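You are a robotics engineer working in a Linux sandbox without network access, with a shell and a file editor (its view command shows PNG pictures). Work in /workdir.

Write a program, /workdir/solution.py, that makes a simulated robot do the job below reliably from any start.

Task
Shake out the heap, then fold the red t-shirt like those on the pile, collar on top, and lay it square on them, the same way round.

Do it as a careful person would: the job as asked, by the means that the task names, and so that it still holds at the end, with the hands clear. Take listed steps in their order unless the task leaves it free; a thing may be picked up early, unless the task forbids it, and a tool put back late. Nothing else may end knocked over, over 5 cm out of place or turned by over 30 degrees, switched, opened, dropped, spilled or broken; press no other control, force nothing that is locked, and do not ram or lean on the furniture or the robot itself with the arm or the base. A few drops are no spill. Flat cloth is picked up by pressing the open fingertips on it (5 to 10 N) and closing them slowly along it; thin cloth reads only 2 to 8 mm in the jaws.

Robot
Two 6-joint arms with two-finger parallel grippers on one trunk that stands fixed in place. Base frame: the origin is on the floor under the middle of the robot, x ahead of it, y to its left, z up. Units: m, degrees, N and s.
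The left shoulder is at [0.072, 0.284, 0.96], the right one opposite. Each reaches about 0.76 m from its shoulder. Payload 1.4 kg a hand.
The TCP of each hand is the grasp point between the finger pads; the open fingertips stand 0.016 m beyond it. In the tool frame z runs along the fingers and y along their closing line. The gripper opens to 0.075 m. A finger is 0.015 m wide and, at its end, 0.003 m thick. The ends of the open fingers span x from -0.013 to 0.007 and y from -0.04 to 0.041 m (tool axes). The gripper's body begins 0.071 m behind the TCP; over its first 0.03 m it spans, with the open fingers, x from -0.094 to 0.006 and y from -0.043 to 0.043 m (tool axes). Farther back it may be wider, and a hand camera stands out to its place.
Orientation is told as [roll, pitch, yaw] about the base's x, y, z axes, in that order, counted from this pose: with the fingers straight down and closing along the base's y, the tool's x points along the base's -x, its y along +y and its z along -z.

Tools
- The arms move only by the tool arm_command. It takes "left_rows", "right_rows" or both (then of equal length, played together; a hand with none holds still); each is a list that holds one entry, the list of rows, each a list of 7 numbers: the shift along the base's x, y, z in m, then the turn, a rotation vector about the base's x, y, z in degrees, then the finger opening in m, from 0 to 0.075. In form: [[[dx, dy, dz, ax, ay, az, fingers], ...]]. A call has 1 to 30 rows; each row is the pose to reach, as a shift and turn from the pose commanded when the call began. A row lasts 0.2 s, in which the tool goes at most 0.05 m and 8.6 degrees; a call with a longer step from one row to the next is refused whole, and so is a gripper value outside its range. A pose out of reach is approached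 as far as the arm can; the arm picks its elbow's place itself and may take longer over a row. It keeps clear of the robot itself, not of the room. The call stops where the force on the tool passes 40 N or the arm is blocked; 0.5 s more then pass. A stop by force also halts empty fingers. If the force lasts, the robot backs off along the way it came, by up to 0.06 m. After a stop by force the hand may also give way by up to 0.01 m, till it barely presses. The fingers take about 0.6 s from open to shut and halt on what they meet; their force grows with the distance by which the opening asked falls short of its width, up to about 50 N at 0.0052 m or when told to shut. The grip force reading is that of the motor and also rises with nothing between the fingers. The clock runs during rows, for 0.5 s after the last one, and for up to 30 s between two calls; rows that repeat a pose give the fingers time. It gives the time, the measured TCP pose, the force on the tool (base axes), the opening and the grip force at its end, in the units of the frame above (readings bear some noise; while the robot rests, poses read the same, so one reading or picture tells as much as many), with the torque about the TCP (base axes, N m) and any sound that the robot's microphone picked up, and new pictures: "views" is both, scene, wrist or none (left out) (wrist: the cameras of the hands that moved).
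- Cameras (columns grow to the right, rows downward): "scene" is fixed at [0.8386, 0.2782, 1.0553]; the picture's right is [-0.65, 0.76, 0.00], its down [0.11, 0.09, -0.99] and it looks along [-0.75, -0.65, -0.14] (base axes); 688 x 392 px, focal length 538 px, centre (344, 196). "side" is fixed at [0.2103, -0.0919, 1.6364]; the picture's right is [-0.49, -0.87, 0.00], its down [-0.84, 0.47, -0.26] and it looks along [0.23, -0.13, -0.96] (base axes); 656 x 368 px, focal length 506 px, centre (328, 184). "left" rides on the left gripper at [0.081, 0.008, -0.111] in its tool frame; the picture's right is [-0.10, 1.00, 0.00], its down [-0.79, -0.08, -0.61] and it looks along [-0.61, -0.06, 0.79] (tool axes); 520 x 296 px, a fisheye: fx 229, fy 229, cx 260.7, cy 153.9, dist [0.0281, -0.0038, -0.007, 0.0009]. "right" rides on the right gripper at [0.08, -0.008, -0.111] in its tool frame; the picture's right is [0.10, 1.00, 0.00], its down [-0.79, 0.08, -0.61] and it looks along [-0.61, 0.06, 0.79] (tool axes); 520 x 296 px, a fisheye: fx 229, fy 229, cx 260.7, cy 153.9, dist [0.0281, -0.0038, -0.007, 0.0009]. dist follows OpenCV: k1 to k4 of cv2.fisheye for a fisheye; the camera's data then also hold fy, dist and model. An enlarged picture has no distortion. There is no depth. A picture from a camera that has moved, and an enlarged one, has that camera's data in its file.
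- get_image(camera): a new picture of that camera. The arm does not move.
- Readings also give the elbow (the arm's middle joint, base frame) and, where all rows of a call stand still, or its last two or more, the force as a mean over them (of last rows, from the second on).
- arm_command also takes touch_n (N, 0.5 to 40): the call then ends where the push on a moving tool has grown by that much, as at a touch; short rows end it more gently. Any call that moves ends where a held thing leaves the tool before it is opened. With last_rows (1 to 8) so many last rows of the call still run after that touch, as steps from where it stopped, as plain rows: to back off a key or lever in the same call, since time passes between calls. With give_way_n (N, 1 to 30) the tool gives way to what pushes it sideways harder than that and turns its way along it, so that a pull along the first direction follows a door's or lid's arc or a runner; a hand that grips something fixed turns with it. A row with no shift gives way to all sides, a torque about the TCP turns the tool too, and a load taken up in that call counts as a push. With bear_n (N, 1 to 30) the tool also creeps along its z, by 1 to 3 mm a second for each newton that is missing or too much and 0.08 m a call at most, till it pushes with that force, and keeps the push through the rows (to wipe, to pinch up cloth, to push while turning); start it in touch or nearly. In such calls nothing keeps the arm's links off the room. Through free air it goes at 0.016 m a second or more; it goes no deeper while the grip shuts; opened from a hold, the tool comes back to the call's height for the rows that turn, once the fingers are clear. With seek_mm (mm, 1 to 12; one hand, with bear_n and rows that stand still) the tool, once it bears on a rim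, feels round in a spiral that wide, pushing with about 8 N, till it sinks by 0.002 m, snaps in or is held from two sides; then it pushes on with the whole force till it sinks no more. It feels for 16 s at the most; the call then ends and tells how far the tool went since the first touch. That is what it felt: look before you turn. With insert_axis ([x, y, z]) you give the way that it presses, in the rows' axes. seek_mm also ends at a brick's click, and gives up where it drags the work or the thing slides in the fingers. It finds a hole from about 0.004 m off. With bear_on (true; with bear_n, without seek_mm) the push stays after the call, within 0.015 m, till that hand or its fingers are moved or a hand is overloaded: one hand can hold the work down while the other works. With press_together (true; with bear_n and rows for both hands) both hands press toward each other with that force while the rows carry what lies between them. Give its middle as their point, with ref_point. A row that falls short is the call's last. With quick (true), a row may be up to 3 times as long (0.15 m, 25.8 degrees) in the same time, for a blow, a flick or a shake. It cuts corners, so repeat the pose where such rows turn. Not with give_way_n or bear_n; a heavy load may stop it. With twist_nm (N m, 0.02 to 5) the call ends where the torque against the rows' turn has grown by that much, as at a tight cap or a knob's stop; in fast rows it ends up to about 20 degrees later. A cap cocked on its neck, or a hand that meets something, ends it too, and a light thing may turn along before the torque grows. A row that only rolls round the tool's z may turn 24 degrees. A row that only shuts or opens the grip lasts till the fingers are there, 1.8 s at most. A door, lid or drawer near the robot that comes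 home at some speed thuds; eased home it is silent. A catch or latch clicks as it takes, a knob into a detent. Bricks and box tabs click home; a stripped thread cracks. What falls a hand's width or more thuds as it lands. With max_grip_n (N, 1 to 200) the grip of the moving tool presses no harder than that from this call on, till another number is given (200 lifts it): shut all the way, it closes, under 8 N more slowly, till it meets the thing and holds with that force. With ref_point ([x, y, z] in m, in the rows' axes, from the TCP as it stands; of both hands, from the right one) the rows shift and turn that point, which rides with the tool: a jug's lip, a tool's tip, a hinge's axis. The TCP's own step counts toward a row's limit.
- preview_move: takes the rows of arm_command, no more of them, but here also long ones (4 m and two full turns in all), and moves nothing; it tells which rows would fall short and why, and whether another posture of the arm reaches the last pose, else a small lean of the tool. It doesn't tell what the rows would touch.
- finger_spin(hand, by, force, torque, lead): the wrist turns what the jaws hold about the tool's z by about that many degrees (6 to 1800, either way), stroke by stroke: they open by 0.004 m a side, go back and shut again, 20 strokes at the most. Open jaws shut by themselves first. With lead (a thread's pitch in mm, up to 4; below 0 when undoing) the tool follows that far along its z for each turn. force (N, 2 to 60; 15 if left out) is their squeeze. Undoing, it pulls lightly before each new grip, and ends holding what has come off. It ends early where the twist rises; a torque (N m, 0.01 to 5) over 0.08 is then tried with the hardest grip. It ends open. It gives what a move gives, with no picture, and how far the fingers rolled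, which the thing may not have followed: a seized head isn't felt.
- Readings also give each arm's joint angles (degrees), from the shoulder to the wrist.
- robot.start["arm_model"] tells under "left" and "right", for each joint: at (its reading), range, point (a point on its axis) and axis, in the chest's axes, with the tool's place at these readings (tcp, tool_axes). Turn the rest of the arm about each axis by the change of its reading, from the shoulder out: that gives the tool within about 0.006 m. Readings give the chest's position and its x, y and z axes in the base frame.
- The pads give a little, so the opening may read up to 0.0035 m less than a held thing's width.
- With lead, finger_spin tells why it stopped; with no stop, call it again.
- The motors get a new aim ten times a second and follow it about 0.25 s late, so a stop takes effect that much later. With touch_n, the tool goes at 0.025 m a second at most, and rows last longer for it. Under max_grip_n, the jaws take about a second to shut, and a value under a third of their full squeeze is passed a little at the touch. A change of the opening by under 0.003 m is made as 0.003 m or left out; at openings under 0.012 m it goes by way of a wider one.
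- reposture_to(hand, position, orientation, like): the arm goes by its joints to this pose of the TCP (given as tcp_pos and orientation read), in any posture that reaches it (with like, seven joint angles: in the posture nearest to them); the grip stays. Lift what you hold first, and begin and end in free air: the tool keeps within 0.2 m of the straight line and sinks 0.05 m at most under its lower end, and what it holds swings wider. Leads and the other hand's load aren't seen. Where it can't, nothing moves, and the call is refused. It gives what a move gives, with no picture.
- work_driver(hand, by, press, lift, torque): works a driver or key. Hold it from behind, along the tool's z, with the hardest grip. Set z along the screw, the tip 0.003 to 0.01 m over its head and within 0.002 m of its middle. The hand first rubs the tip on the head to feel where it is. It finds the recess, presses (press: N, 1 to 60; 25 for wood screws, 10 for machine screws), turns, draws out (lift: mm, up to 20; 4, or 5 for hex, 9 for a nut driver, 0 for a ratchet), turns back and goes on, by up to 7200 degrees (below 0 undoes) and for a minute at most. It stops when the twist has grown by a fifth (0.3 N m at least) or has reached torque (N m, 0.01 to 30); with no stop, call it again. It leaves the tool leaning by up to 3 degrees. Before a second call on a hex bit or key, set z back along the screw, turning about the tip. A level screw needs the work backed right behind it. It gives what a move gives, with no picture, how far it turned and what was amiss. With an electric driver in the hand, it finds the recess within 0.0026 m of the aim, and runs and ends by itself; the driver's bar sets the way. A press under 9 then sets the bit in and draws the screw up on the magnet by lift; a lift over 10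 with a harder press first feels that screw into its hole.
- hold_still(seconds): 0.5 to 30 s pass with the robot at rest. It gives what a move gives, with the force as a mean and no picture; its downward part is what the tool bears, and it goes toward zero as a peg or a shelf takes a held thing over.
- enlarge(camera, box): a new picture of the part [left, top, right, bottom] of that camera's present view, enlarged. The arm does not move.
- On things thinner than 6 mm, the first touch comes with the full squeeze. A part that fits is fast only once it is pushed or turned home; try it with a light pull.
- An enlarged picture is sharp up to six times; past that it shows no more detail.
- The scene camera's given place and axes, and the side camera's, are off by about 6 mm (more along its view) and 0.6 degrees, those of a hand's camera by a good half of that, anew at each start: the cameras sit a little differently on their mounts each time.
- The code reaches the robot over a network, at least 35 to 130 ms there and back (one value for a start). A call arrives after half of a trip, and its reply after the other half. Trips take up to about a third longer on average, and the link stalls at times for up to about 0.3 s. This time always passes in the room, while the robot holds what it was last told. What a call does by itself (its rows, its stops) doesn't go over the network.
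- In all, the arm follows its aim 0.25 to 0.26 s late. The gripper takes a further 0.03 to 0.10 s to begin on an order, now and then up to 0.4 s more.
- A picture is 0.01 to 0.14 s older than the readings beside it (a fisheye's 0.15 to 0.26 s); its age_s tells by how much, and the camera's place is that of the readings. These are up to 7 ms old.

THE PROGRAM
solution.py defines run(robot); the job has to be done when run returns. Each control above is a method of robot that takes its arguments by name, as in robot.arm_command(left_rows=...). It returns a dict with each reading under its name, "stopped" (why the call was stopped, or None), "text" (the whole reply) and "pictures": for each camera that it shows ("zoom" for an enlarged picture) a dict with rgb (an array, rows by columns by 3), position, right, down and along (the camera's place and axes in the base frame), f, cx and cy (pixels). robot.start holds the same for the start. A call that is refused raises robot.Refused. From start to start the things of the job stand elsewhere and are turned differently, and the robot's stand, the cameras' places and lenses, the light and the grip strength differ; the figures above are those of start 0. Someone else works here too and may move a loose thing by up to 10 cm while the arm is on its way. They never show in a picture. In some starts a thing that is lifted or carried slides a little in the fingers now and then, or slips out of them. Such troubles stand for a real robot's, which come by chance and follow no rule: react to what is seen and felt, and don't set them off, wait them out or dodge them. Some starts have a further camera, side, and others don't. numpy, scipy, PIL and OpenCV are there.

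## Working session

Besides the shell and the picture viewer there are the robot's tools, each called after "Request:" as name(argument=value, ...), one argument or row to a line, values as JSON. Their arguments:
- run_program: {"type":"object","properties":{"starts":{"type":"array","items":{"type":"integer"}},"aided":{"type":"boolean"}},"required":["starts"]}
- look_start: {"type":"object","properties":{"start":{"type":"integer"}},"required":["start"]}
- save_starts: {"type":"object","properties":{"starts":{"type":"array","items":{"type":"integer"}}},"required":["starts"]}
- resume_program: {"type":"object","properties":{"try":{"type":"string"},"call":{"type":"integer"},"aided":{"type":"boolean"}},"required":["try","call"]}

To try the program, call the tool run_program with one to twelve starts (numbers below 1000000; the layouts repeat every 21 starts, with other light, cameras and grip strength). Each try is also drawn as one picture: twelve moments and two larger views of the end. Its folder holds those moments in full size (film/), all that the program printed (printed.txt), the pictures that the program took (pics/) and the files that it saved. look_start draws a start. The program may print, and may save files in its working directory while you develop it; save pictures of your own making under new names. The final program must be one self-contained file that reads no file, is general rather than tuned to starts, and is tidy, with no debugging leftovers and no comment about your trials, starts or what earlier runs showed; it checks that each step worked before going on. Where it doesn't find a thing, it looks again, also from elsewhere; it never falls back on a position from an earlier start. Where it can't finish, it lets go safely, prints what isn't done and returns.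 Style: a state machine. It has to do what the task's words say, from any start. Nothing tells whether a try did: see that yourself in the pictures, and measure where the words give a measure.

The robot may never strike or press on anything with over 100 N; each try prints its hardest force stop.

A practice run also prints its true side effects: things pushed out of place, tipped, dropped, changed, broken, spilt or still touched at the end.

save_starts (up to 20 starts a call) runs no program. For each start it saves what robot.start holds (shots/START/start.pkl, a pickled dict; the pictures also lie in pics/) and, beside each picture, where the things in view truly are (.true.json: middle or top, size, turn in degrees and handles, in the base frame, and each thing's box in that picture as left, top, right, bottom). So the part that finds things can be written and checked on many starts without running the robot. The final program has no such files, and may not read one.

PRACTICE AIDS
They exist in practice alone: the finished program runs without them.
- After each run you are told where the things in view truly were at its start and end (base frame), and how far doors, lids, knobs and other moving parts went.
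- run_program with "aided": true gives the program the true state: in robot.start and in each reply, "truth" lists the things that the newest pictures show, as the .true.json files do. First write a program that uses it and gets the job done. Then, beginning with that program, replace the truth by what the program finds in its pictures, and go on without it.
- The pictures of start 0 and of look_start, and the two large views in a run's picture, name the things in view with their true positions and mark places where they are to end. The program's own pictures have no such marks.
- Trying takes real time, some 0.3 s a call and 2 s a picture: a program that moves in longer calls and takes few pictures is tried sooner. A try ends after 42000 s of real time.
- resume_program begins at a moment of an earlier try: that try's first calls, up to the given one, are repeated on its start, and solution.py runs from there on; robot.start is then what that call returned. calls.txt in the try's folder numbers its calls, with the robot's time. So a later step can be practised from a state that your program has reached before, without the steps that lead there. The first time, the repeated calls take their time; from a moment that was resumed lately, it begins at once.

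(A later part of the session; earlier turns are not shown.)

```bash
cd /workdir; cat src/p8_job.py
```

```text
# ----------------------------------------------------------------- the job

MIDDLE, RIGHT, FAR_RIGHT = np.array([(0.48, 0.), (0.5, -0.33), (0.52, -0.72)])
WORK_AREA = Box(0.55, 0., 0, [0.35, 0.24])
CLEAR_NECKLINE, FAINT_NECKLINE = 6.8, 2.5
LEAST_HEM_LIKENESS = {'away': 0.6, 'upright': 0.6, 'turned': 0.4}  # by how the shirt was last laid down
MOST_VISITS = {'inspect_shirt': 24, 'fetch_pile': 12, 'return_pile': 14}


class Job:
    """A state machine: each state looks, checks what was done before, takes one step and returns the next state."""

    def __init__(self, robot):
        self.eyes = Eyes(robot)
        self.arms = Arms(robot, self.eyes.joint_errors)
        self.visits, self.troubles = Counter(), 0
        self.tray = self.tray_home = self.pile = self.pile_home = None
        self.shirt_at, self.shirt, self.parcel = RIGHT, None, None
        self.laid, self.hem_shakes, self.sleeve_shakes, self.turns = None, 0, 0, 0
        self.pile_away, self.stacked, self.given_up = False, False, False
        self.not_done = []

    def run(self):
        state = self.find_table
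        while state:
            self.visits[state.__name__] += 1
            if self.visits[state.__name__] > MOST_VISITS.get(state.__name__, 6):
                state = self.give_up(state)
                continue
            try:
                state, self.troubles = state(), 0
            except Trouble as trouble:
                print(f'{state.__name__}: {trouble}')
                self.troubles += 1
                self.free_hands()
        print('Not done: ' + '; '.join(self.not_done) if self.not_done else 'The shirt lies folded on the pile.')

    def give_up(self, state):
        """Note what is left undone and go on to what can still be put back."""
        if state == self.finish:
            return None
        if state == self.return_tray:
            self.not_done.append('the tray is not back in its place')
            return self.finish
        if state == self.return_pile:
            self.not_done.append('the pile is not back in its place')
        else:
            self.not_done.append(f'the shirt is not folded on the pile ({state.__name__} failed)')
        self.given_up = True
        if self.pile_away and state != self.return_pile:
            return self.return_pile
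        return self.return_tray if self.tray_home else self.finish

    def free_hands(self):
        """Put down whatever the hands still hold, and raise them."""
        arms = self.arms
        for _ in range(3):
            try:
                path = arms.path()
                carrying = [h for h in HANDS if arms.holds(h) and arms.aim[h][0][2] > TABLE_Z + 0.2]
                if len(carrying) == 1:
                    idle = other(carrying[0])
                    path.fingers(0.04, [idle]).to({idle: ASIDE[idle]}, by_joints=True)
                for x, z, lean in ((0.55, 1.15, 75), (0.56, 0.9, 45), (self.hem_x + 0.1, 0.78, 10)) if carrying else ():
                    y, half_span = 0.05 * self.pile_away, 0.125 * (len(carrying) - 1)
                    path.to({h: leaning(h, [x, y + SIDE[h] * half_span, z], 0, lean) for h in carrying})
                low = [h for h in HANDS if path.at[h][0][2] < TABLE_Z + 0.2]
                draw_back(let_go(path), low).by(0.04 * UP, low).run(max_grip_n=200)
                return arms.get_in_step()
            except Trouble as trouble:
                print(f'freeing the hands: {trouble}')

    # ---- looking

    @property
    def hem_x(self):
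        """How far from the robot to lay the hem."""
        return np.clip(self.eyes.corner[0] + 0.015, 0.295, 0.39)

    def look(self, point):
        goals = {'right': viewpoint(point)}
        if np.linalg.norm(self.arms.aim['left'][0] - ASIDE['left'][0]) > 0.05:
            goals['left'] = ASIDE['left']
        path = self.arms.path(*goals).to(goals, by_joints=True, opening=0.).wait(2)
        return self.eyes.survey(path.run(views='wrist'), 'right')

    def find(self, name, finder, point):
        """Look for a thing where it should be, then all along the table; returns it and the view."""
        for place in (point, point + [0, 0.12], point - [0, 0.12], MIDDLE, RIGHT, FAR_RIGHT):
            view = self.look(place)
            thing = finder(self.eyes, view)
            if thing:
                return thing, view
        raise Trouble(f'the {name} is not to be seen')

    def find_shirt(self):
        cloth = self.find('shirt', find_cloth, self.shirt_at)[0]
        if cloth.top.in_sight(cloth.outline).mean() < 0.95 and np.linalg.norm(cloth.middle - self.shirt_at) > 0.04:
            cloth = self.find('shirt', find_cloth, cloth.middle)[0]
        self.shirt_at = cloth.middle
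        return cloth

    # ---- making room

    def find_table(self):
        arms, eyes = self.arms, self.eyes
        if not eyes.calibrate(arms.reply):
            swing = 12 * self.visits['find_table']
            goals = {'left': forward('left', [swing - 30, 2, 44, 81, 60, 112]), 'right': viewpoint(MIDDLE - [0, swing / 500])}
            if not eyes.calibrate(arms.path().to(goals, by_joints=True, opening=0.).wait(2).run(views='wrist')):
                raise Trouble("the table's corner is not to be seen")
        near, left = eyes.corner
        goals = {'left': leaning('left', [near + 0.07, left - 0.08, 0.83], 0, -16), 'right': viewpoint(MIDDLE)}
        eyes.calibrate(arms.path().to(goals, by_joints=True, opening=0.).wait(2).run(views='wrist'))
        return self.park_tray

    def park_tray(self):
        """Slide the tray out of the only place that both hands reach."""
        self.tray = self.find('tray', find_tray, self.tray.origin if self.tray else MIDDLE)[0].lengthwise(45)
        if WORK_AREA.gap(self.tray.place, self.tray.half) > 0:
            return self.inspect_shirt
        self.tray_home = self.tray_home or self.tray
        self.tray = slide_tray(self.arms, self.tray, Frame(min(self.eyes.corner[0] + 0.54, 0.79), -0.39, 0))
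        return self.park_tray

    # ---- spreading the shirt out

    def inspect_shirt(self):
        """Judge how the shirt lies, and take the step that brings it nearer to lying flat on its face.

        Hanging by its hem lets the shoulders fall out, and hanging by its sleeves lets the hem fall out.
        """
        cloth = self.find_shirt()
        corners, likeness = cloth.hem()
        if likeness > LEAST_HEM_LIKENESS.get(self.laid, 1):
            left, right = corners
            self.shirt, half = cloth.body(Frame(*(left + right) / 2, heading(left - right) - 90), HALF_WIDTH)
            if not cloth.flaw(self.shirt, half) and abs(self.shirt.angle) < 9 and abs(self.shirt.origin[1]) < 0.04:
                if self.shirt.origin[0] > self.hem_x + 0.05:
                    return self.draw_nearer(cloth, corners)
                if self.face_up(cloth):
                    return self.turn_over(cloth)
                collar_shows = self.shirt.local(cloth.neck(self.shirt).origin)[0] > LENGTH - 0.023
                if collar_shows or self.hem_shakes >= 2:
                    return self.fold_left
            if self.hem_shakes < 2:
                return self.shake_by_hem(cloth, corners)
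        if self.laid and self.sleeve_shakes < 4:
            askew = self.laid == 'askew' or self.laid == 'away' and likeness < 0.6
            self.sleeve_shakes += 1
            return self.shake_by_ends(cloth, cloth.sleeve_tips_askew(self.sleeve_shakes - 1) if askew else cloth.sleeve_tips())
        self.sleeve_shakes = 0
        return self.shake_by_ends(cloth)

    def face_up(self, cloth):
        """Whether the front of the collar shows; with each turn of the shirt it has to show more clearly."""
        return neckline(self.eyes, cloth.view, cloth.neck(self.shirt), CLOTH_Z)[0] > CLEAR_NECKLINE + 0.7 * min(self.turns, 3)

    def grips(self, cloth, tips, inset, yaws, free):
        """Poses just inside these tips, the farther in the more often it has gone wrong, and clear of the trunk."""
        def pose(hand, tip, yaw):
            x, y = tip + (inset + 0.005 * min(self.troubles, 4)) * cloth.inward(tip)
            x = max(x, self.eyes.corner[0] + 0.012, BASE[hand][0] + 0.275 * abs(y - BASE[hand][1]))
            return fingertips_at(hand, (x, y, PINCH_Z), yaw, free)

        return {h: pose(h, tip, yaw) for h, tip, yaw in zip(HANDS, tips, yaws)}

    def take(self, cloth, poses, opening):
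        path = self.arms.path().fingers(opening)
        path.to({h: (p + [0, SIDE[h] * 0.04, 0.12], R) for h, (p, R) in poses.items()}, by_joints=True)
        pinch(path, cloth, poses, opening, lift=0.03)
        self.shirt_at, self.laid = MIDDLE, None
        return Spread(self.arms)

    def take_hem(self, cloth, corners):
        return self.take(cloth, self.grips(cloth, corners, 0.014, (0, 0), 25), 0.04)

    def shake_by_ends(self, cloth, *wished):
        """Take the shirt by the wished pair of tips, or else by tips that lie far apart, and shake it out."""
        inset, opening = (0.014, 0.035) if self.laid else (0.008, 0.03)
        pairs = cloth.far_ends()
        for tips in (*wished, *pairs[:max(3, len(pairs) // 10)]):
            try:
                poses = self.grips(cloth, tips, inset, [heading(tip - BASE[h][:2]) for h, tip in zip(HANDS, tips)], 30)
            except Trouble:
                continue
            if min(arms_gap(poses), arms_gap(raised(poses, 0.05))) < self.arms.least_gap:
                continue
            held = self.take(cloth, poses, opening)
            held.lift()
            held.stretch(0.28)
            held.shake()
            held.stretch(0.28)
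            held.lay_away(self.hem_x)
            self.hem_shakes, self.laid = 0, 'askew' if held.half_span > 0.255 else 'away'
            return self.inspect_shirt
        return self.move_to_middle(cloth)

    def move_to_middle(self, cloth, height=0.):
        """With one hand, lay the shirt where both reach it; from the pile it is lifted clear first."""
        hand = 'left' if self.shirt_at[1] > 0 else 'right'
        tip = cloth.tip(heading(np.array([self.hem_x, 0]) - self.shirt_at))
        point = at_height(tip + (0.012 + height / 2) * cloth.inward(tip), PINCH_Z + height)
        path = self.arms.path().to({other(hand): ASIDE[other(hand)]}, by_joints=True)
        pinch(path, cloth, {hand: fingertips_at(hand, point, heading(point - BASE[hand]), 60)}, lift=0.03)
        goal = np.array([self.hem_x + 0.12, -SIDE[hand] * (0.12 if height else 0.06)])
        for place in (self.shirt_at, goal) if height else ():
            path.to({hand: leaning(hand, at_height(place, 1.2), heading(place - BASE[hand][:2]), 45)})
        path.to({hand: leaning(hand, at_height(goal, 0.79 + height), SIDE[hand] * -40)}, step=0.035)
        draw_back(let_go(path, [hand]), [hand]).run()
        self.shirt_at, self.laid = MIDDLE, None
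        return self.inspect_shirt

    def shake_by_hem(self, cloth, corners):
        held = self.take_hem(cloth, corners)
        self.hem_shakes += 1
        held.lift()
        held.stretch(HALF_WIDTH - 0.01)
        if self.hem_shakes > 1:
            held.shake()
        held.fling(self.hem_x)
        self.laid = 'upright'
        return self.inspect_shirt

    def draw_nearer(self, cloth, corners):
        self.take_hem(cloth, corners).draw_to(self.hem_x)
        self.laid = 'upright'
        return self.inspect_shirt

    def turn_over(self, cloth):
        Side(self.arms, cloth, self.shirt, 'left').turn_over(self.hem_x)
        self.laid, self.hem_shakes, self.turns = 'turned', 0, self.turns + 1
        return self.inspect_shirt

    # ---- folding

    def start_over(self, flaw, laid=None):
        print(f'starting over: {flaw}')
        self.laid, self.hem_shakes, self.stacked = laid, 0, False
        return self.return_pile if self.pile_away else self.inspect_shirt

    def fold_left(self):
        return self.fold('left', self.fold_right)

    def fold_right(self):
        return self.fold('right', self.fold_in_half)

    def fold(self, hand, then):
        cloth, side = self.find_shirt(), SIDE[hand]
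        shirt = self.shirt = cloth.follow(self.shirt, side)
        flaw = cloth.flaw_of_side(shirt, side) or hand == 'right' and cloth.flaw_of_fold(shirt, 1)
        if flaw:
            return self.start_over(flaw, 'upright')
        Side(self.arms, cloth, shirt, hand).fold()
        return then

    def fold_in_half(self):
        cloth = self.find_shirt()
        strip, half = cloth.body(self.shirt, FOLD_LINE)
        strip = cloth.headed_for_neck(Frame(*strip.origin, self.shirt.angle))
        flaw = cloth.flaw_of_fold(strip, 1) or cloth.flaw_of_fold(strip, -1)
        if flaw:
            return self.start_over(flaw, 'upright')
        fold_hem_to_collar(self.arms, cloth, strip, half, self.eyes.corner[0])
        self.shirt_at = np.array([0.55, strip.origin[1]])
        return self.turn_round

    def find_parcel(self, angle, z=TABLE_Z):
        """The folded shirt, headed for its collar, which lies roughly this way (None if it has come undone), and its cloth."""
        cloth = Cloth(self.eyes, self.find_shirt().view, z + 0.7 * SHIRT_HEIGHT)
        parcel = find_parcel(cloth.top)
        parcel = parcel and parcel.turned_to(angle)
        folded = parcel and (abs(2 * parcel.half - [PARCEL_LENGTH, 2 * FOLD_LINE]) < 0.04).all()
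        return parcel if folded else None, cloth

    def turn_round(self):
        """Turn the folded shirt so that, flipped onto the pile, it has its collar where the pile's are."""
        parcel, cloth = self.find_parcel(0)
        if not parcel:
            return self.start_over('the folded shirt is not square')
        swing_round(self.arms, cloth, parcel, max(0.29, self.eyes.corner[0] - 0.02))
        self.shirt_at = MIDDLE
        return self.check_turn

    def check_turn(self):
        self.parcel = self.find_parcel(180)[0]
        if not self.parcel or abs(wrap(self.parcel.angle - 180)) > 25:
            return self.start_over('the folded shirt did not turn as a whole')
        return self.fetch_pile

    # ---- stacking

    def slide_pile(self, goal, tolerance, holds_for, move, obstacles):
        """Slide the pile one arc further; returns False once it is at the goal, or can't come nearer."""
        def allowed(places):
            free = [box.gap(places, self.pile.half) > 0.02 for box in obstacles if box]
            return np.all(free + [places[:, 0] > self.eyes.corner[0] + 0.05], axis=0)

        plan = plan_slide(self.pile, goal, np.array(tolerance), holds_for, allowed)
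        if plan:
            self.pile_away = True
            move(self.arms, plan[0], self.pile.place, plan[1])
            self.pile = Box(*plan[1], self.pile.half)
        return bool(plan)

    def fetch_pile(self):
        pile, view = self.find('pile', find_pile, self.pile.origin if self.pile else FAR_RIGHT)
        if not self.pile_away:
            pile = pile.lengthwise(0)
            ends = [neckline(self.eyes, view, pile.moved([sign * pile.half[0], 0], 90 - 90 * sign), PILE_TOP)[0] for sign in (1, -1)]
            self.pile = self.pile_home = pile.turned_to(pile.angle + (180 if ends[1] > max(2 * ends[0], CLEAR_NECKLINE + 1) else 0))
        self.pile = Box(*pile.lengthwise(self.pile.angle).place, self.pile_home.half)
        beside = self.parcel.corners()[:, 1].min() - self.pile.half[1] - 0.04
        goal = np.array([max(0.42, self.eyes.corner[0] + 0.08), min(beside, -0.215), 0])
        if self.slide_pile(goal, (0.025, 0.02, 8), tow_holds, tow, [self.tray, self.parcel]):
            return self.fetch_pile
        if np.linalg.norm(self.pile.origin - goal[:2]) > 0.06:
            raise Trouble('the pile cannot be brought within reach of both hands')
        return self.stack

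    def stack(self):
        parcel, cloth = self.find_parcel(self.parcel.angle)
        if not parcel:
            return self.start_over('the folded shirt has come undone')
        lay_on_pile(self.arms, cloth, parcel, self.pile)
        self.shirt_at = self.pile.origin
        return self.check_stack

    def check_stack(self):
        parcel, cloth = self.find_parcel(self.pile.angle, PILE_TOP)
        clearness, aside = neckline(self.eyes, cloth.view, self.pile.moved([self.pile.half[0] + 0.005, 0]), cloth.top.z, 0.05)
        square = parcel and abs(self.pile.local(parcel.corners()) - self.pile.local(self.pile.corners())).max() < 0.035
        if not square or clearness < FAINT_NECKLINE or abs(aside) > 0.033:
            flaw = 'the shirt does not lie square on the pile with its collar in the middle'
            if self.visits['check_stack'] < 3:
                self.move_to_middle(cloth, PILE_HEIGHT)
                return self.start_over(flaw)
            self.not_done.append(flaw)
        self.stacked = True
        return self.return_pile

    # ---- tidying up

    def return_pile(self):
        pile = self.find('pile', find_stack if self.stacked else find_pile, self.pile.origin)[0]
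        self.pile = Box(*pile.turned_to(self.pile.angle).place, self.pile_home.half)
        if self.slide_pile(self.pile_home.place, (0.014, 0.014, 7), push_holds, push, [self.tray]):
            return self.return_pile
        if np.linalg.norm(self.pile.origin - self.pile_home.origin) > 0.045:
            raise Trouble('the pile cannot be pushed to its place')
        self.pile_away = False
        return self.return_tray if self.stacked or self.given_up else self.inspect_shirt

    def return_tray(self):
        home = self.tray_home
        if home:
            self.tray = self.find('tray', find_tray, self.tray.origin)[0].lengthwise(45)
        if not home or np.linalg.norm(self.tray.origin - home.origin) < 0.03 and abs(self.tray.angle - home.angle) < 14:
            return self.finish
        self.tray = slide_tray(self.arms, self.tray, home)
        return self.return_tray

    def finish(self):
        self.arms.path().to(ASIDE, by_joints=True, opening=0.04).run()


def run(robot):
    Job(robot).run()
```

```bash
cd /workdir; cat src/p7_slide.py src/p5_shirt.py
```

```text
# ------------------------------------------------ sliding the tray and pile
#
# The pile lies where only the right hand reaches, and only two hands can lay the shirt neatly. So the pile is
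# towed in by a fingertip on its top and, once the shirt lies on it, pushed back by two fingertips at its side.
# Either way it runs on an arc whose curvature grows with the distance between its middle and the line of force.
# Places are rows of (x, y, angle).

SHOULDER = BASE['right'][:2]
TOWED_RADIUS, PUSHED_RADIUS = 0.112, 0.095
TOW_AREA = np.array([0.072, 0.053])
PUSH_REACH = (([20, 40, 60, 80, 94, 98], [0.675, 0.65, 0.605, 0.545, 0.51, 0]),
              ([58, 62, 80, 100, 120, 140, 160], [0, 0.59, 0.54, 0.485, 0.44, 0.405, 0.38]))
TRAY_STOPOVER = Frame(0.56, 0.07, 80)


def wall_pose(wall, above=0.):
    return at_height(wall.origin, TABLE_Z + 0.042 + above), tool(wall.angle, 46)


def tray_grip(tray, goal):
    """A hand and a place on the tray's walls that it reaches both before and after the slide, or None."""
    length, width = tray.half
    holds = [((-length + 0.045, width - 0.002), 0), ((-length + 0.025, width - 0.002), 0), ((length - 0.045, width - 0.002), 180),
             ((-length + 0.002, width - 0.045), -90), ((length - 0.002, width - 0.045), -90)]
    for hand in ('right', 'left'):
        for hold in holds:
            poses = [wall_pose(place.moved(*hold), above) for place in (tray, goal) for above in (0, 0.08)]
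            if all(slack(hand, p + 0.006 * unit(BASE[hand] - p), R) > 1 and trunk_gap(p, R) > 0 for p, R in poses):
                return hand, hold


def slide_tray(arms, tray, goal):
    """Pinch the tray's wall and slide it to the goal or, if no grip allows that, to a stopover; returns where to."""
    goal = goal if tray_grip(tray, goal) else TRAY_STOPOVER
    if not tray_grip(tray, goal):
        raise Trouble('the tray is out of reach')
    hand, hold = tray_grip(tray, goal)
    start, end = tray.moved(*hold), goal.moved(*hold)

    def at(wall, above=0.):
        return {hand: wall_pose(wall, above)}

    path = arms.path(hand).fingers(0.06).to(at(start, 0.08), by_joints=True).to(at(start), step=0.02)
    path.fingers(0.).wait(1).run(max_grip_n=15)
    if not arms.holds(hand):
        raise Trouble("the fingers missed the tray's wall")
    if hand == 'right' and np.linalg.norm(end.origin - start.origin) > 0.2:
        azimuth = 0.7 * max(heading(wall.origin - SHOULDER) for wall in (start, end))
        reach = max(np.linalg.norm(wall.origin - SHOULDER) for wall in (start, end)) - 0.04
        path.to(at(Frame(*SHOULDER + reach * towards(azimuth), azimuth + 25), 0.002), step=0.03, turn=6)
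    path.to(at(end, 0.002), step=0.03, turn=6).wait(1).run()
    let_go(path, [hand], 0.04).to(at(end, 0.08), step=0.03).run(max_grip_n=200)
    return Box(*goal.place, tray.half)


def on_arc(start, end, share):
    """The place after this share of the arc from start to end."""
    turn = end[..., 2] - start[..., 2]
    scale = share * np.sinc(share * turn / 360) / np.sinc(turn / 360)
    chord = turned(end[..., :2] - start[..., :2], (share - 1) * turn / 2) * scale[..., None]
    return start + np.concatenate([chord, share * turn[..., None]], -1)


def course_of(start, end):
    """The way that the pile's middle goes along the arc, in the pile's own axes, and its turn in radians."""
    turn = end[..., 2] - start[..., 2]
    return turned(end[..., :2] - start[..., :2], -start[..., 2] - turn / 2) / np.sinc(turn / 360)[..., None], np.radians(turn)


def tow_holds(start, end, half):
    """Where on the pile to press for each arc, and a cost that is infinite where it can't be done."""
    course, turn = course_of(start, end)
    length = np.linalg.norm(course, axis=-1) + 1e-9
    course = course / length[..., None]
    ahead = np.linspace(-0.06, 0.08, 8)[:, None]
    holds = ahead[..., None] * course + (TOWED_RADIUS ** 2 * turn / length)[..., None] * course[..., ::-1] * [1, -1]
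    costs = np.where((abs(holds) < TOW_AREA).all(-1), length * (2 + 40 * np.maximum(0.03 - ahead, 0)), np.inf)
    for share in (0, 0.5, 1):
        place = on_arc(start, end, share)
        point = place[..., :2] + turned(holds, place[..., 2])
        reach = np.linalg.norm(point - SHOULDER, axis=-1)
        costs += np.where((point[..., 0] > 0.28) & (reach < 0.675), 4 * np.maximum(reach - 0.58, 0), np.inf)
    best = costs.argmin(0), np.arange(len(turn))
    return holds[best], costs[best]


def push_holds(start, end, half):
    """For each arc: where on the pile's side to push, heading which way and with which roll of the hand; and the cost."""
    course, turn = course_of(start, end)
    face = np.round(heading(course) / 90)
    ahead, aside = (turned(course, -90 * face) + 1e-9).T
    depth, width = np.where(face % 2, half[1], half[0]), np.where(face % 2, half[0], half[1])
    line = -(PUSHED_RADIUS ** 2 * turn + depth * aside) / ahead
    offset = np.clip(line, 0.058 - width, width - 0.058)
    hold = turned(np.column_stack([-depth, offset]), 90 * face)
    slant, beside = abs(aside / ahead) / 0.45, abs(line - offset) / 0.025
    costs = np.where((slant < 1) & (beside < 1), 2 * ahead + 0.5 * slant ** 4 + 0.5 * beside ** 4, np.inf) + [[0], [0.3]]
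    for share in (0, 0.5, 1):
        place = on_arc(start, end, share)
        point, direction = place[:, :2] + turned(hold, place[:, 2]), place[:, 2] + 90 * face
        across_arm = abs(wrap(direction - heading(point - SHOULDER)))
        spare = np.array([np.interp(across_arm, *reach) for reach in PUSH_REACH]) - np.linalg.norm(point - SHOULDER, axis=-1)
        behind = point[:, 0] - (0.16 if share else 0.19) * np.cos(np.radians(direction))
        costs += np.where((spare > 0) & (behind > TRUNK_FRONT + 0.02), 5 * np.maximum(0.03 - spare, 0), np.inf)
    return np.column_stack([hold, 90 * face, 180 * costs.argmin(0)]), costs.min(0)


def plan_slide(pile, goal, tolerance, holds_for, allowed):
    """The first arc, as (hold, end), of the cheapest way to the goal; None if it is best to stay.

    Random arcs are added backwards from the goal; of the places they start at, the best in each neighbourhood is kept.
    """
    def arcs(starts, ends):
        holds, costs = holds_for(starts, ends, pile.half)
        free = allowed(on_arc(starts, ends, 0.33)) & allowed(on_arc(starts, ends, 0.67)) & allowed(ends)
        length, turn = np.linalg.norm((ends - starts)[:, :2], axis=1), abs(ends - starts)[:, 2]
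        inexact = (off_goal(ends) < 8) * (0.1 * length / tolerance[0]) ** 2
        return holds, np.where(free & (length < 0.3) & (turn < 100), 1 + costs + inexact, np.inf)

    def off_goal(places):
        off = places - goal
        return ((off[..., :2] / tolerance[:2]) ** 2).sum(-1) + (wrap(off[..., 2]) / tolerance[2]) ** 2

    random = np.random.default_rng(0)
    close = goal + random.normal(size=(1500, 3)) * tolerance * random.uniform(0, 2, (1500, 1))
    places, to_go = close, off_goal(close)
    for _ in range(5):
        parents = random.integers(len(places), size=20000)
        length = random.uniform(0.02, 0.3, len(parents))
        turn = random.uniform(-1, 1, len(parents)) * np.minimum(750 * length, 100)
        starts = places[parents] + np.column_stack([length[:, None] * towards(random.uniform(0, 360, len(parents))), turn])
        places, to_go = np.vstack([places, starts]), np.r_[to_go, to_go[parents] + arcs(starts, places[parents])[1]]
        order = np.argsort(to_go)[:np.isfinite(to_go).sum()]
        cells = np.round(places[order] / [0.02, 0.02, 10]) @ [1e6, 1e3, 1]
        keep = order[np.unique(cells, return_index=True)[1]]
        places, to_go = places[keep], to_go[keep]
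    ends, to_go = np.vstack([close, places]), np.r_[off_goal(close), to_go]
    ends[:, 2] = pile.angle + wrap(ends[:, 2] - pile.angle)
    holds, costs = arcs(np.broadcast_to(pile.place, ends.shape), ends)
    best = (costs + to_go).argmin()
    return (holds[best], ends[best]) if costs[best] + to_go[best] < off_goal(pile.place) else None


def tow(arms, hold, start, end):
    """Press on the pile at `hold` and lead it along the arc, turning the fingers with it."""
    places = [on_arc(start, end, share) for share in np.linspace(0, 1, 7)]
    points = [Frame(*place).world(hold) for place in places]
    spin = np.array([place[2] - heading(point - SHOULDER) for place, point in zip(places, points)])

    def at(i, above=None):
        outward = points[i] - SHOULDER
        depth = np.interp(np.linalg.norm(outward), [0.25, 0.33, 0.48, 0.62], [0.012, 0.018, 0.027, 0.038])
        for lean in range(10, 60, 2):
            R = tool(heading(outward), lean, np.clip(spin[i] - spin[3], -60, 60))
            p = at_height(points[i], PILE_TOP) - FINGERTIP * R[:, 2]
            if slack('right', p - depth * UP, R) > 4:
                break
        return {'right': (p + (-depth if above is None else above) * UP, R)}

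    path = arms.path('right').fingers(0.)
    path.to(at(0, 0.08), by_joints=True).to(at(0, 0.012), step=0.025).to(at(0), step=0.015).wait(1)
    for i in range(1, len(points)):
        path.to(at(i), step=0.03)
    path.wait(1).to(at(-1, 0.02), step=0.02).to(at(-1, 0.08)).run()


def push(arms, hold, start, end):
    """Push the pile's lowest shirt along the arc, with both open fingertips sliding on the table."""
    leans = range(30, 13, -2) if hold[3] else sorted(range(18, 47, 2), key=lambda lean: abs(lean - 38))

    def at(share, back=0., above=0.):
        contact = Frame(*on_arc(start, end, share)).moved(hold[:2], hold[2])
        tips = at_height(contact.world([-back - (0.006 if hold[3] else 0.01), 0]), TABLE_Z - 0.003 + above)
        poses = [(tips - FINGERTIP * R[:, 2], R) for R in (tool(contact.angle, lean, hold[3]) for lean in leans)]
        return {'right': next((pose for pose in poses if slack('right', *pose) > 3), poses[0])}

    path = arms.path('right').fingers(0.075)
    path.to(at(0, 0.035, 0.12), by_joints=True).to(at(0, 0.035, 0.04), step=0.035).to(at(0, 0.035), step=0.015).run()
    path.to(at(0), step=0.02).run()
    for share in np.linspace(0, 1, 7)[1:]:
        path.to(at(share, -0.005 * share), step=0.025, turn=6)
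    path.to(at(1, 0.03, 0.018), step=0.025).to(at(1, 0.04, 0.12)).run()


# ------------------------------------------------------ the shirt's shape
#
# The shirt's frame lies in the middle of its hem and heads for its collar.

HALF_WIDTH, LENGTH, ARMPIT, SLEEVE_SPAN = 0.16, 0.425, 0.26, 0.45
CLOTH_Z = TABLE_Z + 0.006
FOLD_LINE, PARCEL_LENGTH = 0.091, 0.22
FARTHEST_HOLD = 0.71


class Cloth:
    """The outline of the red cloth, whose edges lie at height z."""

    def __init__(self, eyes, view, z=CLOTH_Z):
        self.eyes, self.view = eyes, view
        self.top = top = eyes.top(view, z)
        self.outline, self.area = top.outline(top.coloured(*RED))
        mask = np.zeros(top.clear.shape, np.uint8)
        if self.area:
            cv2.fillPoly(mask, [np.round((self.outline - top.origin) / top.cell)[:, ::-1].astype(np.int32)], 1)
        self.points = top.points[mask > 0]
        self.middle = self.points.mean(0) if self.area else None
        inner, outer = (cv2.distanceTransform(m, cv2.DIST_L2, 5) for m in (mask, 1 - mask))
        self._depth = (inner - outer) * top.cell

    def depth(self, points):
        """How far inside the outline the points lie; negative outside."""
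        return self.top.value(self._depth + 1, points) - 1

    def offset(self, reply, hand, point):
        """How far the cloth round this point lies from where it was seen from afar.

        A camera that looks at it at a slant tells only how far it lies to the side.
        """
        (x, y), view = point[:2], self.eyes.view(reply, hand)
        close = self.eyes.top(view, self.top.z, (x - 0.05, x + 0.05, y - 0.05, y + 0.05))
        red, distance = close.coloured(*RED) > 0, np.linalg.norm(close.points - (x, y), axis=-1)
        known = close.clear & (distance < 0.05) & (red | (close.rgb.max(2) > 0.35))
        if known.sum() < 300:
            return np.zeros(2)
        shifts = np.mgrid[-0.046:0.047:0.002, -0.046:0.047:0.002].reshape(2, -1).T
        depth = self.depth(close.points[known] - shifts[:, None])
        wrong = np.clip(np.where(red[known], -depth, depth) / 0.004 + 0.5, 0, 1)
        misfit = np.average(wrong, 1, np.exp(-(distance[known] / 0.04) ** 2))
        best = (misfit + 50 * (shifts ** 2).sum(1)).argmin()
        sight = unit(view.position - point)
        ahead, doubt = unit(sight[:2]), np.interp(sight[2], [0.65, 0.8], [1, 0.1])
        shift = shifts[best] - doubt * (shifts[best] @ ahead) * ahead
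        if misfit[best] > 0.2 or np.linalg.norm(shift) > 0.04:
            raise Trouble('the shirt is not where it was seen')
        return np.clip(shift, -0.01, 0.01)

    def tip(self, direction, near=None, within=0.06):
        """The outline's outermost point in this direction, if so wished of those near a point."""
        ahead = self.outline @ towards(direction)
        if near is not None:
            ahead = ahead - 2 * np.maximum(np.linalg.norm(self.outline - near, axis=1) - within, 0)
        return self.outline[ahead.argmax()]

    def inward(self, point):
        """The direction that leads into the cloth from a point near its edge."""
        distances = np.linalg.norm(self.points - point[:2], axis=1)
        return unit(self.points[distances < distances.min() + 0.035].mean(0) - point[:2])

    def tips(self):
        return np.unique([self.tip(direction) for direction in range(0, 360, 10)], axis=0)

    def far_ends(self):
        """Pairs of tips, each with the left one first; those that lie farthest apart come first."""
        tips = sorted(self.tips(), key=lambda tip: tip[1])
        return sorted(((a, b) for i, a in enumerate(tips) for b in tips[:i]), key=lambda ends: -np.linalg.norm(ends[0] - ends[1]))

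    def hem(self):
        """The two tips most like the ends of a hem on the near side, and how like (0 to 1)."""
        best = None, 0.
        for a, b in self.far_ends():
            up = unit(turned(b - a, 90))
            if 1.45 * HALF_WIDTH < np.linalg.norm(b - a) < 2.15 * HALF_WIDTH and abs(heading(up)) < 30 and up @ (self.middle - a) > 0:
                edges = np.vstack([np.linspace(a, b, 20), np.linspace(a, a + 0.12 * up, 10), np.linspace(b, b + 0.12 * up, 10)])
                likeness = np.exp(-(self.depth(edges) / 0.018) ** 2).mean()
                best = max(best, ((a, b), likeness), key=lambda pair: pair[1])
        return best

    def sleeve_tips(self):
        """The outermost points, left and right, of the far half, as far as the hands reach it."""
        x = self.outline[:, 0]
        points = self.outline[(x >= min(self.middle[0], 0.6)) & (x < 0.67)]
        return [points[(points @ towards(70 * s)).argmax()] for s in (1, -1)] if len(points) else self.far_ends()[0]

    def sleeve_tips_askew(self, guess):
        """After it hung by one sleeve only: the other sleeve, which lies nearest, and one of the ends it hung by, the likelier first."""
        nearest = self.tip(180)
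        ends = sorted(self.sleeve_tips(), key=lambda end: abs(np.linalg.norm(end - nearest) - SLEEVE_SPAN))
        return sorted([nearest, ends[guess % 2]], key=lambda tip: -tip[1])

    def body(self, guess, half):
        """The frame and half width that fit the hem and the sides below the sleeves."""
        points = self.outline[guess.local(self.outline)[:, 0] < ARMPIT - 0.04]
        if len(points) < 50:
            raise Trouble('the shirt is not where it was laid')

        def errors(x):
            u, v = Frame(*x[:3]).local(points).T
            return np.maximum(-u, abs(v) - x[3])

        x = least_squares(errors, [*guess.place, half], loss='cauchy', f_scale=0.004, x_scale=[1, 1, 300, 1]).x
        return Frame(*x[:3]), x[3]

    def follow(self, frame, side):
        """The shirt's frame again, by the hem, the collar and the side that is still spread out."""
        u, v = frame.local(self.outline).T
        hem, edge = (u < 0.03) & (abs(v) < 0.06), (u > 0.06) & (u < ARMPIT - 0.04) & (side * v > FOLD_LINE + 0.03)
        if min(hem.sum(), edge.sum()) >= 10:
            frame = frame.moved([np.median(u[hem]), np.polyfit(u[edge], v[edge], 1)[1] - side * HALF_WIDTH])
        return self.headed_for_neck(frame)

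    def headed_for_neck(self, frame):
        return Frame(*frame.origin, heading(self.neck(frame).origin - frame.origin))

    def neck(self, frame):
        """The middle of the collar's edge, between its two tips, as a frame that heads like the shirt's."""
        ends = [self.tip(frame.angle + 15 * s, frame.world([LENGTH + 0.01, 0.052 * s]), 0.03) for s in (1, -1)]
        return Frame(*np.mean(ends, 0), frame.angle).moved([-0.012, 0])

    def extent(self, frame, side, low, high):
        """How far the cloth reaches to this side (1 left, -1 right) between two levels above the hem."""
        u, v = frame.local(self.outline).T
        return np.max(side * v[(u > low) & (u < high)], initial=-1.)

    def sleeve_hold(self, frame, side):
        """Where to take a sleeve, in the shirt's frame and mirrored to its left."""
        u, v = frame.local(self.points).T
        sleeve = (u > ARMPIT - 0.04) & (u < max(FARTHEST_HOLD - frame.origin[0], ARMPIT + 0.03))
        outer = sleeve & (side * v > (side * v[sleeve]).max() - 0.03)
        return np.array([u[outer].mean(), side * v[outer].mean()])

    def hem_corner(self, frame, side):
        """Where the hem and a side meet, in the shirt's frame and mirrored to its left."""
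        u, v = frame.local(self.outline).T
        v = side * v
        close = (u < 0.1) & (v > HALF_WIDTH - 0.06)
        if close.sum() < 20:
            raise Trouble('a corner of the hem is not to be seen')
        return np.array([np.percentile(u[close], 10), np.percentile(v[close & (u < u[close].min() + 0.05)], 85)])

    def fold_edge(self, parcel):
        """The middle of the folded shirt's fold, as a frame that heads away from the collar, and half the span to hold it by."""
        frame = parcel.moved([-parcel.half[0], 0], 180)
        left, right = (self.extent(frame, side, -0.04, -0.012) for side in (1, -1))
        middle, half = (left - right) / 2, np.clip((left + right) / 2 - 0.02, 0.07, 0.08)
        u, v = frame.local(self.outline).T
        ends = [(np.max(u[abs(v - end) < 0.006], initial=-0.03), end) for end in (middle + half - 0.005, middle - half + 0.005)]
        return frame.moved(np.mean(ends, 0), heading(np.subtract(*ends)) - 90), half

    def flaw_of_side(self, frame, side):
        """What keeps this side from lying spread out, or None."""
        if self.extent(frame, side, ARMPIT - 0.03, LENGTH) < HALF_WIDTH - 0.012:
            return 'a sleeve is turned in'
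        if self.depth(frame.world([LENGTH - 0.05, side * 0.11])) < 0:
            return 'a shoulder is turned in'
        edge = frame.world([(u, side * HALF_WIDTH) for u in np.arange(0.04, 0.21, 0.02)])
        if self.depth(edge).min() < -0.02 or self.depth(frame.world([0, side * HALF_WIDTH])) < -0.035:
            return 'a side is turned in'

    def flaw_of_fold(self, frame, side):
        """What is wrong with this side, which has been turned over, or None."""
        widths = [self.extent(frame, side, u, u + 0.06) for u in np.arange(0.02, 0.36, 0.06)]
        if max(widths) > FOLD_LINE + 0.028 or min(widths) < FOLD_LINE - 0.03:
            return 'a side is not folded straight'

    def flaw(self, frame, half):
        """What keeps the shirt from lying spread out, or None."""
        u, v = frame.local(self.neck(frame).origin)
        if half < HALF_WIDTH - 0.009 or u < LENGTH - 0.04:
            return 'it lies in creases'
        if abs(v) > 0.03:
            return 'it lies askew'
        return self.flaw_of_side(frame, 1) or self.flaw_of_side(frame, -1)


def find_cloth(eyes, view):
    cloth = Cloth(eyes, view)
    return cloth if cloth.area > 0.008 else None
```

```bash
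cd /workdir; cat src/p1_geom.py src/p2_arms.py
```

```text
"""Shake out a red t-shirt, fold it like those on the pile and lay it on them."""
from collections import Counter

import cv2
import numpy as np
from scipy.ndimage import map_coordinates
from scipy.optimize import least_squares
from scipy.spatial.transform import Rotation

HANDS = ('left', 'right')
TABLE_Z, TABLE_THICKNESS = 0.74, 0.03
UP = np.array([0., 0., 1.])


class Trouble(Exception):
    """A step did not work; the message says how."""


# ---------------------------------------------------------------- geometry

def rx(a):
    c, s = np.cos(np.radians(a)), np.sin(np.radians(a))
    return np.array([[1, 0, 0], [0, c, -s], [0, s, c]])


def ry(a):
    c, s = np.cos(np.radians(a)), np.sin(np.radians(a))
    return np.array([[c, 0, s], [0, 1, 0], [-s, 0, c]])


def rz(a):
    c, s = np.cos(np.radians(a)), np.sin(np.radians(a))
    return np.array([[c, -s, 0], [s, c, 0], [0, 0, 1]])


def to_rotvec(R):
    return Rotation.from_matrix(R).as_rotvec(degrees=True)


def from_rotvec(v):
    return Rotation.from_rotvec(v, degrees=True).as_matrix()


def heading(v):
    return np.degrees(np.arctan2(v[..., 1], v[..., 0]))


def wrap(a, period=360):
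    return (a + period / 2) % period - period / 2


def unit(v):
    return v / np.linalg.norm(v, axis=-1, keepdims=True)


def turned(vectors, angles):
    c, s = np.cos(np.radians(angles)), np.sin(np.radians(angles))
    return np.stack([c * vectors[..., 0] - s * vectors[..., 1], s * vectors[..., 0] + c * vectors[..., 1]], -1)


def towards(angle):
    return turned(np.array([1., 0.]), angle)


def at_height(xy, z):
    xy = np.asarray(xy, float)[..., :2]
    return np.concatenate([xy, np.full(xy.shape[:-1] + (1,), z)], -1)


class Frame:
    """A place and heading on the table: u runs along the heading, v to its left."""

    def __init__(self, x, y, angle):
        self.origin, self.angle = np.array([x, y], float), float(angle)
        self.axes, self.place = rz(angle)[:2, :2], np.array([x, y, angle], float)

    def world(self, uv):
        return self.origin + np.asarray(uv, float) @ self.axes.T

    def local(self, xy):
        return (np.asarray(xy, float)[..., :2] - self.origin) @ self.axes

    def moved(self, uv, turn=0.):
        return Frame(*self.world(uv), self.angle + turn)


# -------------------------------------------------------------- kinematics

DOWN = np.diag([-1., 1., -1.])
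SIDE = {'left': 1., 'right': -1.}
BASE = {'left': np.array([0.06, 0.3, 0.96]), 'right': np.array([0.06, -0.3, 0.96])}
UPPER_ARM, FOREARM, FOREARM_RISE, WRIST_LINK = 0.264, 0.245, 0.06, 0.074
WRIST_TO_TCP = np.array([0.044, 0., 0.1663])
TCP_TO_CAMERA = np.array([0.081, 0., -0.111])
TRUNK_FRONT, TRUNK_TOP = 0.165, 0.93
FINGERTIP = 0.016
JOINT_LOW = np.array([-148., -88., 25., -88., 2., -118.])  # a straighter elbow misreads forces
JOINT_HIGH = np.array([173., 118., 175., 88., 178., 118.])


def tool(yaw=0., lean=0., roll=0.):
    """Fingers down, leaned towards the heading `yaw`, closing across it unless rolled."""
    return rz(yaw) @ ry(-lean) @ rz(roll) @ DOWN


def forward(hand, q):
    s = -SIDE[hand]
    R = rz(s * q[0])
    p = BASE[hand] + R @ [0.02, 0, 0]
    R = R @ ry(q[1])
    p = p + R @ [0, 0, UPPER_ARM]
    R = R @ ry(q[2] - 90)
    p = p + R @ [FOREARM, 0, FOREARM_RISE]
    R = R @ ry(q[3] - 90)
    p = p + R @ [0, 0, -WRIST_LINK]
    R = R @ rx(-s * (q[4] - 90)) @ rz(-s * q[5]) @ DOWN
    return p + R @ WRIST_TO_TCP, R


def inverse(hand, p, R):
    s = -SIDE[hand]
    w = p - R @ WRIST_TO_TCP - BASE[hand]
    azimuth = heading(w)
    M = rz(-azimuth) @ R @ DOWN
    pitch = np.arctan2(M[0, 2], M[2, 2])
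    swing = np.degrees(np.arcsin(np.clip(-M[1, 2], -1, 1)))
    roll = np.degrees(np.arctan2(M[1, 0], M[1, 1]))
    x = np.hypot(w[0], w[1]) - 0.02 + WRIST_LINK * np.sin(pitch)
    z = w[2] + WRIST_LINK * np.cos(pitch)
    fore = np.hypot(FOREARM, FOREARM_RISE)
    c = (x * x + z * z - UPPER_ARM ** 2 - fore ** 2) / (2 * UPPER_ARM * fore)
    if abs(c) > 1:
        return None
    bend = np.arccos(c)
    q2 = np.degrees(np.arctan2(x, z) - np.arctan2(fore * np.sin(bend), UPPER_ARM + fore * c))
    q3 = np.degrees(bend + np.arctan2(FOREARM_RISE, FOREARM))
    return np.array([s * azimuth, q2, q3, np.degrees(pitch) - q2 - q3 + 180, 90 - s * swing, -s * roll])


def misplacement(hand, joints, errors):
    """How the hand is truly turned (a rotation vector) and shifted if its joints are off their readings by these errors."""
    (p, R), (true_p, true_R) = forward(hand, joints), forward(hand, joints + errors)
    return to_rotvec(true_R @ R.T), true_p - p


def slack(hand, p, R):
    """Degrees left to the nearest joint limit; negative when the pose is out of reach."""
    q = inverse(hand, np.asarray(p, float), R)
    return -99. if q is None else min((q - JOINT_LOW).min(), (JOINT_HIGH - q).min())


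def within_reach(hand, p, R, most=0.06):
    """The pose itself or, if it lies just beyond the arm's reach, the nearest one towards the shoulder."""
    inward = unit(BASE[hand] - p + R @ WRIST_TO_TCP)
    for distance in np.arange(0, most, 0.002):
        if inverse(hand, p + (distance - 0.003) * inward, R) is not None and slack(hand, p + distance * inward, R) > 0.5:
            return p + distance * inward, R
    return p, R


def trunk_gap(p, R):
    """How far the hand's camera and wrist stay in front of the trunk."""
    return min((p + R @ TCP_TO_CAMERA)[0] - 0.02, (p - R @ WRIST_TO_TCP)[0] - 0.037) - TRUNK_FRONT


def arms_gap(poses):
    """Roughly the clearance between the two arms in these poses."""
    def points(hand, p, R):
        q = inverse(hand, p, R)
        turn = rz(-SIDE[hand] * q[0])
        shoulder = BASE[hand] + turn @ [0.02, 0, 0]
        elbow, forearm = shoulder + turn @ ry(q[1]) @ [0, 0, UPPER_ARM], turn @ ry(q[1] + q[2] - 90)
        bend, wrist = elbow + forearm @ [FOREARM, 0, FOREARM_RISE], p - R @ WRIST_TO_TCP
        links = ((shoulder, elbow), (elbow + forearm @ [0.05, 0, FOREARM_RISE], bend), (bend, wrist), (wrist, p),
                 (p - 0.11 * R[:, 2], p + R @ TCP_TO_CAMERA))
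        return np.vstack([np.linspace(*link, 9) for link in links])

    left, right = (points(h, *poses[h]) for h in HANDS)
    radii = np.repeat([0.06, 0.047, 0.061, 0.02, 0.012], 9)
    return (np.linalg.norm(left[:, None] - right, axis=-1) - radii - radii[:, None]).min()


def read_pose(reply, hand):
    turn = Rotation.from_euler('xyz', reply[hand + '_orientation'], degrees=True)
    return np.array(reply[hand + '_tcp_pos']), turn.as_matrix() @ DOWN


def leaning(hand, p, yaw=0., lean=0., roll=0.):
    """The pose at p, within reach, whose lean and roll are nearest to the wished ones."""
    p = np.array(p, float)
    rolls = np.linspace(roll, 0, 1 + int(abs(roll) / 8))
    for _, t, r in sorted((abs(t - lean) + abs(r - roll) / 2, t, r) for t in range(-30, 111, 2) for r in rolls):
        R = tool(yaw, t, r)
        if slack(hand, p, R) > 4 and (p[2] > TRUNK_TOP or trunk_gap(p, R) > 0):
            return p, R
    raise Trouble(f'the {hand} hand cannot reach {np.round(p, 2)}')


# ------------------------------------------------------------------ motion

class Arms:
    """Keeps the commanded poses and sends rows to the robot."""

    def __init__(self, robot, joint_errors):
        self.robot, self.reply, self.joint_errors = robot, robot.start, joint_errors
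        self.aim = {h: read_pose(self.reply, h) for h in HANDS}
        self.opening = {h: self.width(h) if self.width(h) > 0.015 else 0. for h in HANDS}
        self.in_step, self.deeper, self.least_gap = True, {h: 0. for h in HANDS}, -0.005

    def width(self, hand):
        return min(self.reply[hand + '_gripper_width'], 0.075)

    def holds(self, hand, thickness=0.):
        return self.opening[hand] == 0 and self.width(hand) > max(thickness, 0.0008)

    def lag(self, hand):
        """How far the hand has stayed off its commanded place."""
        return read_pose(self.reply, hand)[0] - self.aim[hand][0]

    def command_for(self, hand, p, R):
        """The pose to command for the hand to come to this one in spite of its joints' errors."""
        p, R = within_reach(hand, np.array(p, float), R, 0.15)
        joints = inverse(hand, p, R)
        if joints is not None:
            error = misplacement(hand, joints, self.joint_errors[hand])[1] * [1, 1, 0.5]
            p = p - np.minimum(error, [max(trunk_gap(p, R), 0), np.inf, np.inf])
        return p, R

    def path(self, *hands):
        return Path(self, hands or HANDS)

    def play(self, rows, views=None, **options):
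        count = len(next(iter(rows.values())))
        for first in range(0, count, 30):
            part = {h: r[first:first + 30] for h, r in rows.items()}
            arguments = {h + '_rows': [[[*map(float, p - self.aim[h][0]), *map(float, to_rotvec(R @ self.aim[h][1].T)),
                                         float(opening)] for p, R, opening in r]] for h, r in part.items()}
            if views and first + 30 >= count:
                arguments['views'] = views
            try:
                self.reply = self.robot.arm_command(**arguments, **options)
            except self.robot.Refused as refusal:
                raise Trouble(f'a move was refused: {refusal}')
            short = next((line for line in self.reply['text'].splitlines() if 'out of reach' in line), None)
            cut = self.reply['stopped'] or short
            for h, r in part.items():
                self.aim[h] = read_pose(self.reply, h) if cut else r[-1][:2]
                self.opening[h] = r[-1][2] if not cut else self.width(h) if self.width(h) > 0.015 else 0.
            if cut:
                self.in_step &= not short
                self.least_gap += 0.025 * ('other arm' in cut)
                raise Trouble(cut)
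        return self.reply

    def get_in_step(self):
        """After a move fell short, the commanded poses are known only roughly: set them anew."""
        if not self.in_step:
            for hand, (p, R) in self.aim.items():
                angles = Rotation.from_matrix(R @ DOWN).as_euler('xyz', degrees=True)
                try:
                    self.reply = self.robot.reposture_to(hand=hand, position=p.tolist(), orientation=angles.tolist(),
                                                         like=self.reply[hand + '_joint angles'])
                except self.robot.Refused:
                    self.aim[hand] = read_pose(self.reply, hand)
            self.in_step = True


class Path:
    """Rows for one or both hands, put together stretch by stretch."""

    def __init__(self, arms, hands):
        self.arms, self.rows = arms, {h: [] for h in hands}
        self.at, self.opening = dict(arms.aim), dict(arms.opening)

    @staticmethod
    def _between(hand, start, goal, count, by_joints):
        """Poses along the straight line or, if so wished or that leaves the reach, along the joints' way."""
        steps = np.arange(1, count + 1) / count
        turn = to_rotvec(goal[1] @ start[1].T)
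        line = [within_reach(hand, start[0] + (goal[0] - start[0]) * s, from_rotvec(turn * s) @ start[1]) for s in steps]
        a, b = inverse(hand, *start), inverse(hand, *goal)
        if a is None or b is None or not by_joints and all(slack(hand, *pose) > 0.4 for pose in line):
            return line
        return [forward(hand, a + (b - a) * s) for s in steps]

    def _move(self, goals, step=0.047, turn=8.3, rows=1, by_joints=False, opening=None):
        """Move the given hands together, in as few rows as the step and turn per row allow."""
        goals = {h: within_reach(h, *goal, 0.15) for h, goal in goals.items()}
        while True:
            poses = {h: self._between(h, self.at[h], g, rows, by_joints) for h, g in goals.items()}
            need = max([max(np.linalg.norm(b[0] - a[0]) / step, np.linalg.norm(to_rotvec(b[1] @ a[1].T)) / turn)
                        for h in poses for a, b in zip([self.at[h]] + poses[h], poses[h])], default=0)
            if need <= 1 or rows > 90:
                break
            rows = max(rows + 1, int(rows * need))
        for h in self.rows:
            begin = self.opening[h]
            if h in goals:
                self.at[h] = goals[h]
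                self.opening[h] = begin if opening is None else opening
            widths = np.linspace(begin, self.opening[h], rows + 1)[1:]
            self.rows[h] += [(*pose, w) for pose, w in zip(poses.get(h, [self.at[h]] * rows), widths)]
        return self

    def to(self, goals, **how):
        return self._move({h: self.arms.command_for(h, *goal) for h, goal in goals.items()}, **how)

    def each_by(self, shifts, **how):
        return self._move({h: (self.at[h][0] + shift, self.at[h][1]) for h, shift in shifts.items()}, **how)

    def by(self, shift, hands=None, **how):
        return self.each_by({h: shift for h in hands or self.rows}, **how)

    def wait(self, rows=1):
        return self._move({}, rows=rows)

    def fingers(self, opening, hands=None):
        """Set the opening for the rows that follow."""
        self.opening.update({h: opening for h in hands or self.rows})
        return self

    def run(self, **options):
        rows, self.rows = self.rows, {h: [] for h in self.rows}
        reply = self.arms.play(rows, **options)
        self.at, self.opening = dict(self.arms.aim), dict(self.arms.opening)
        return reply
```

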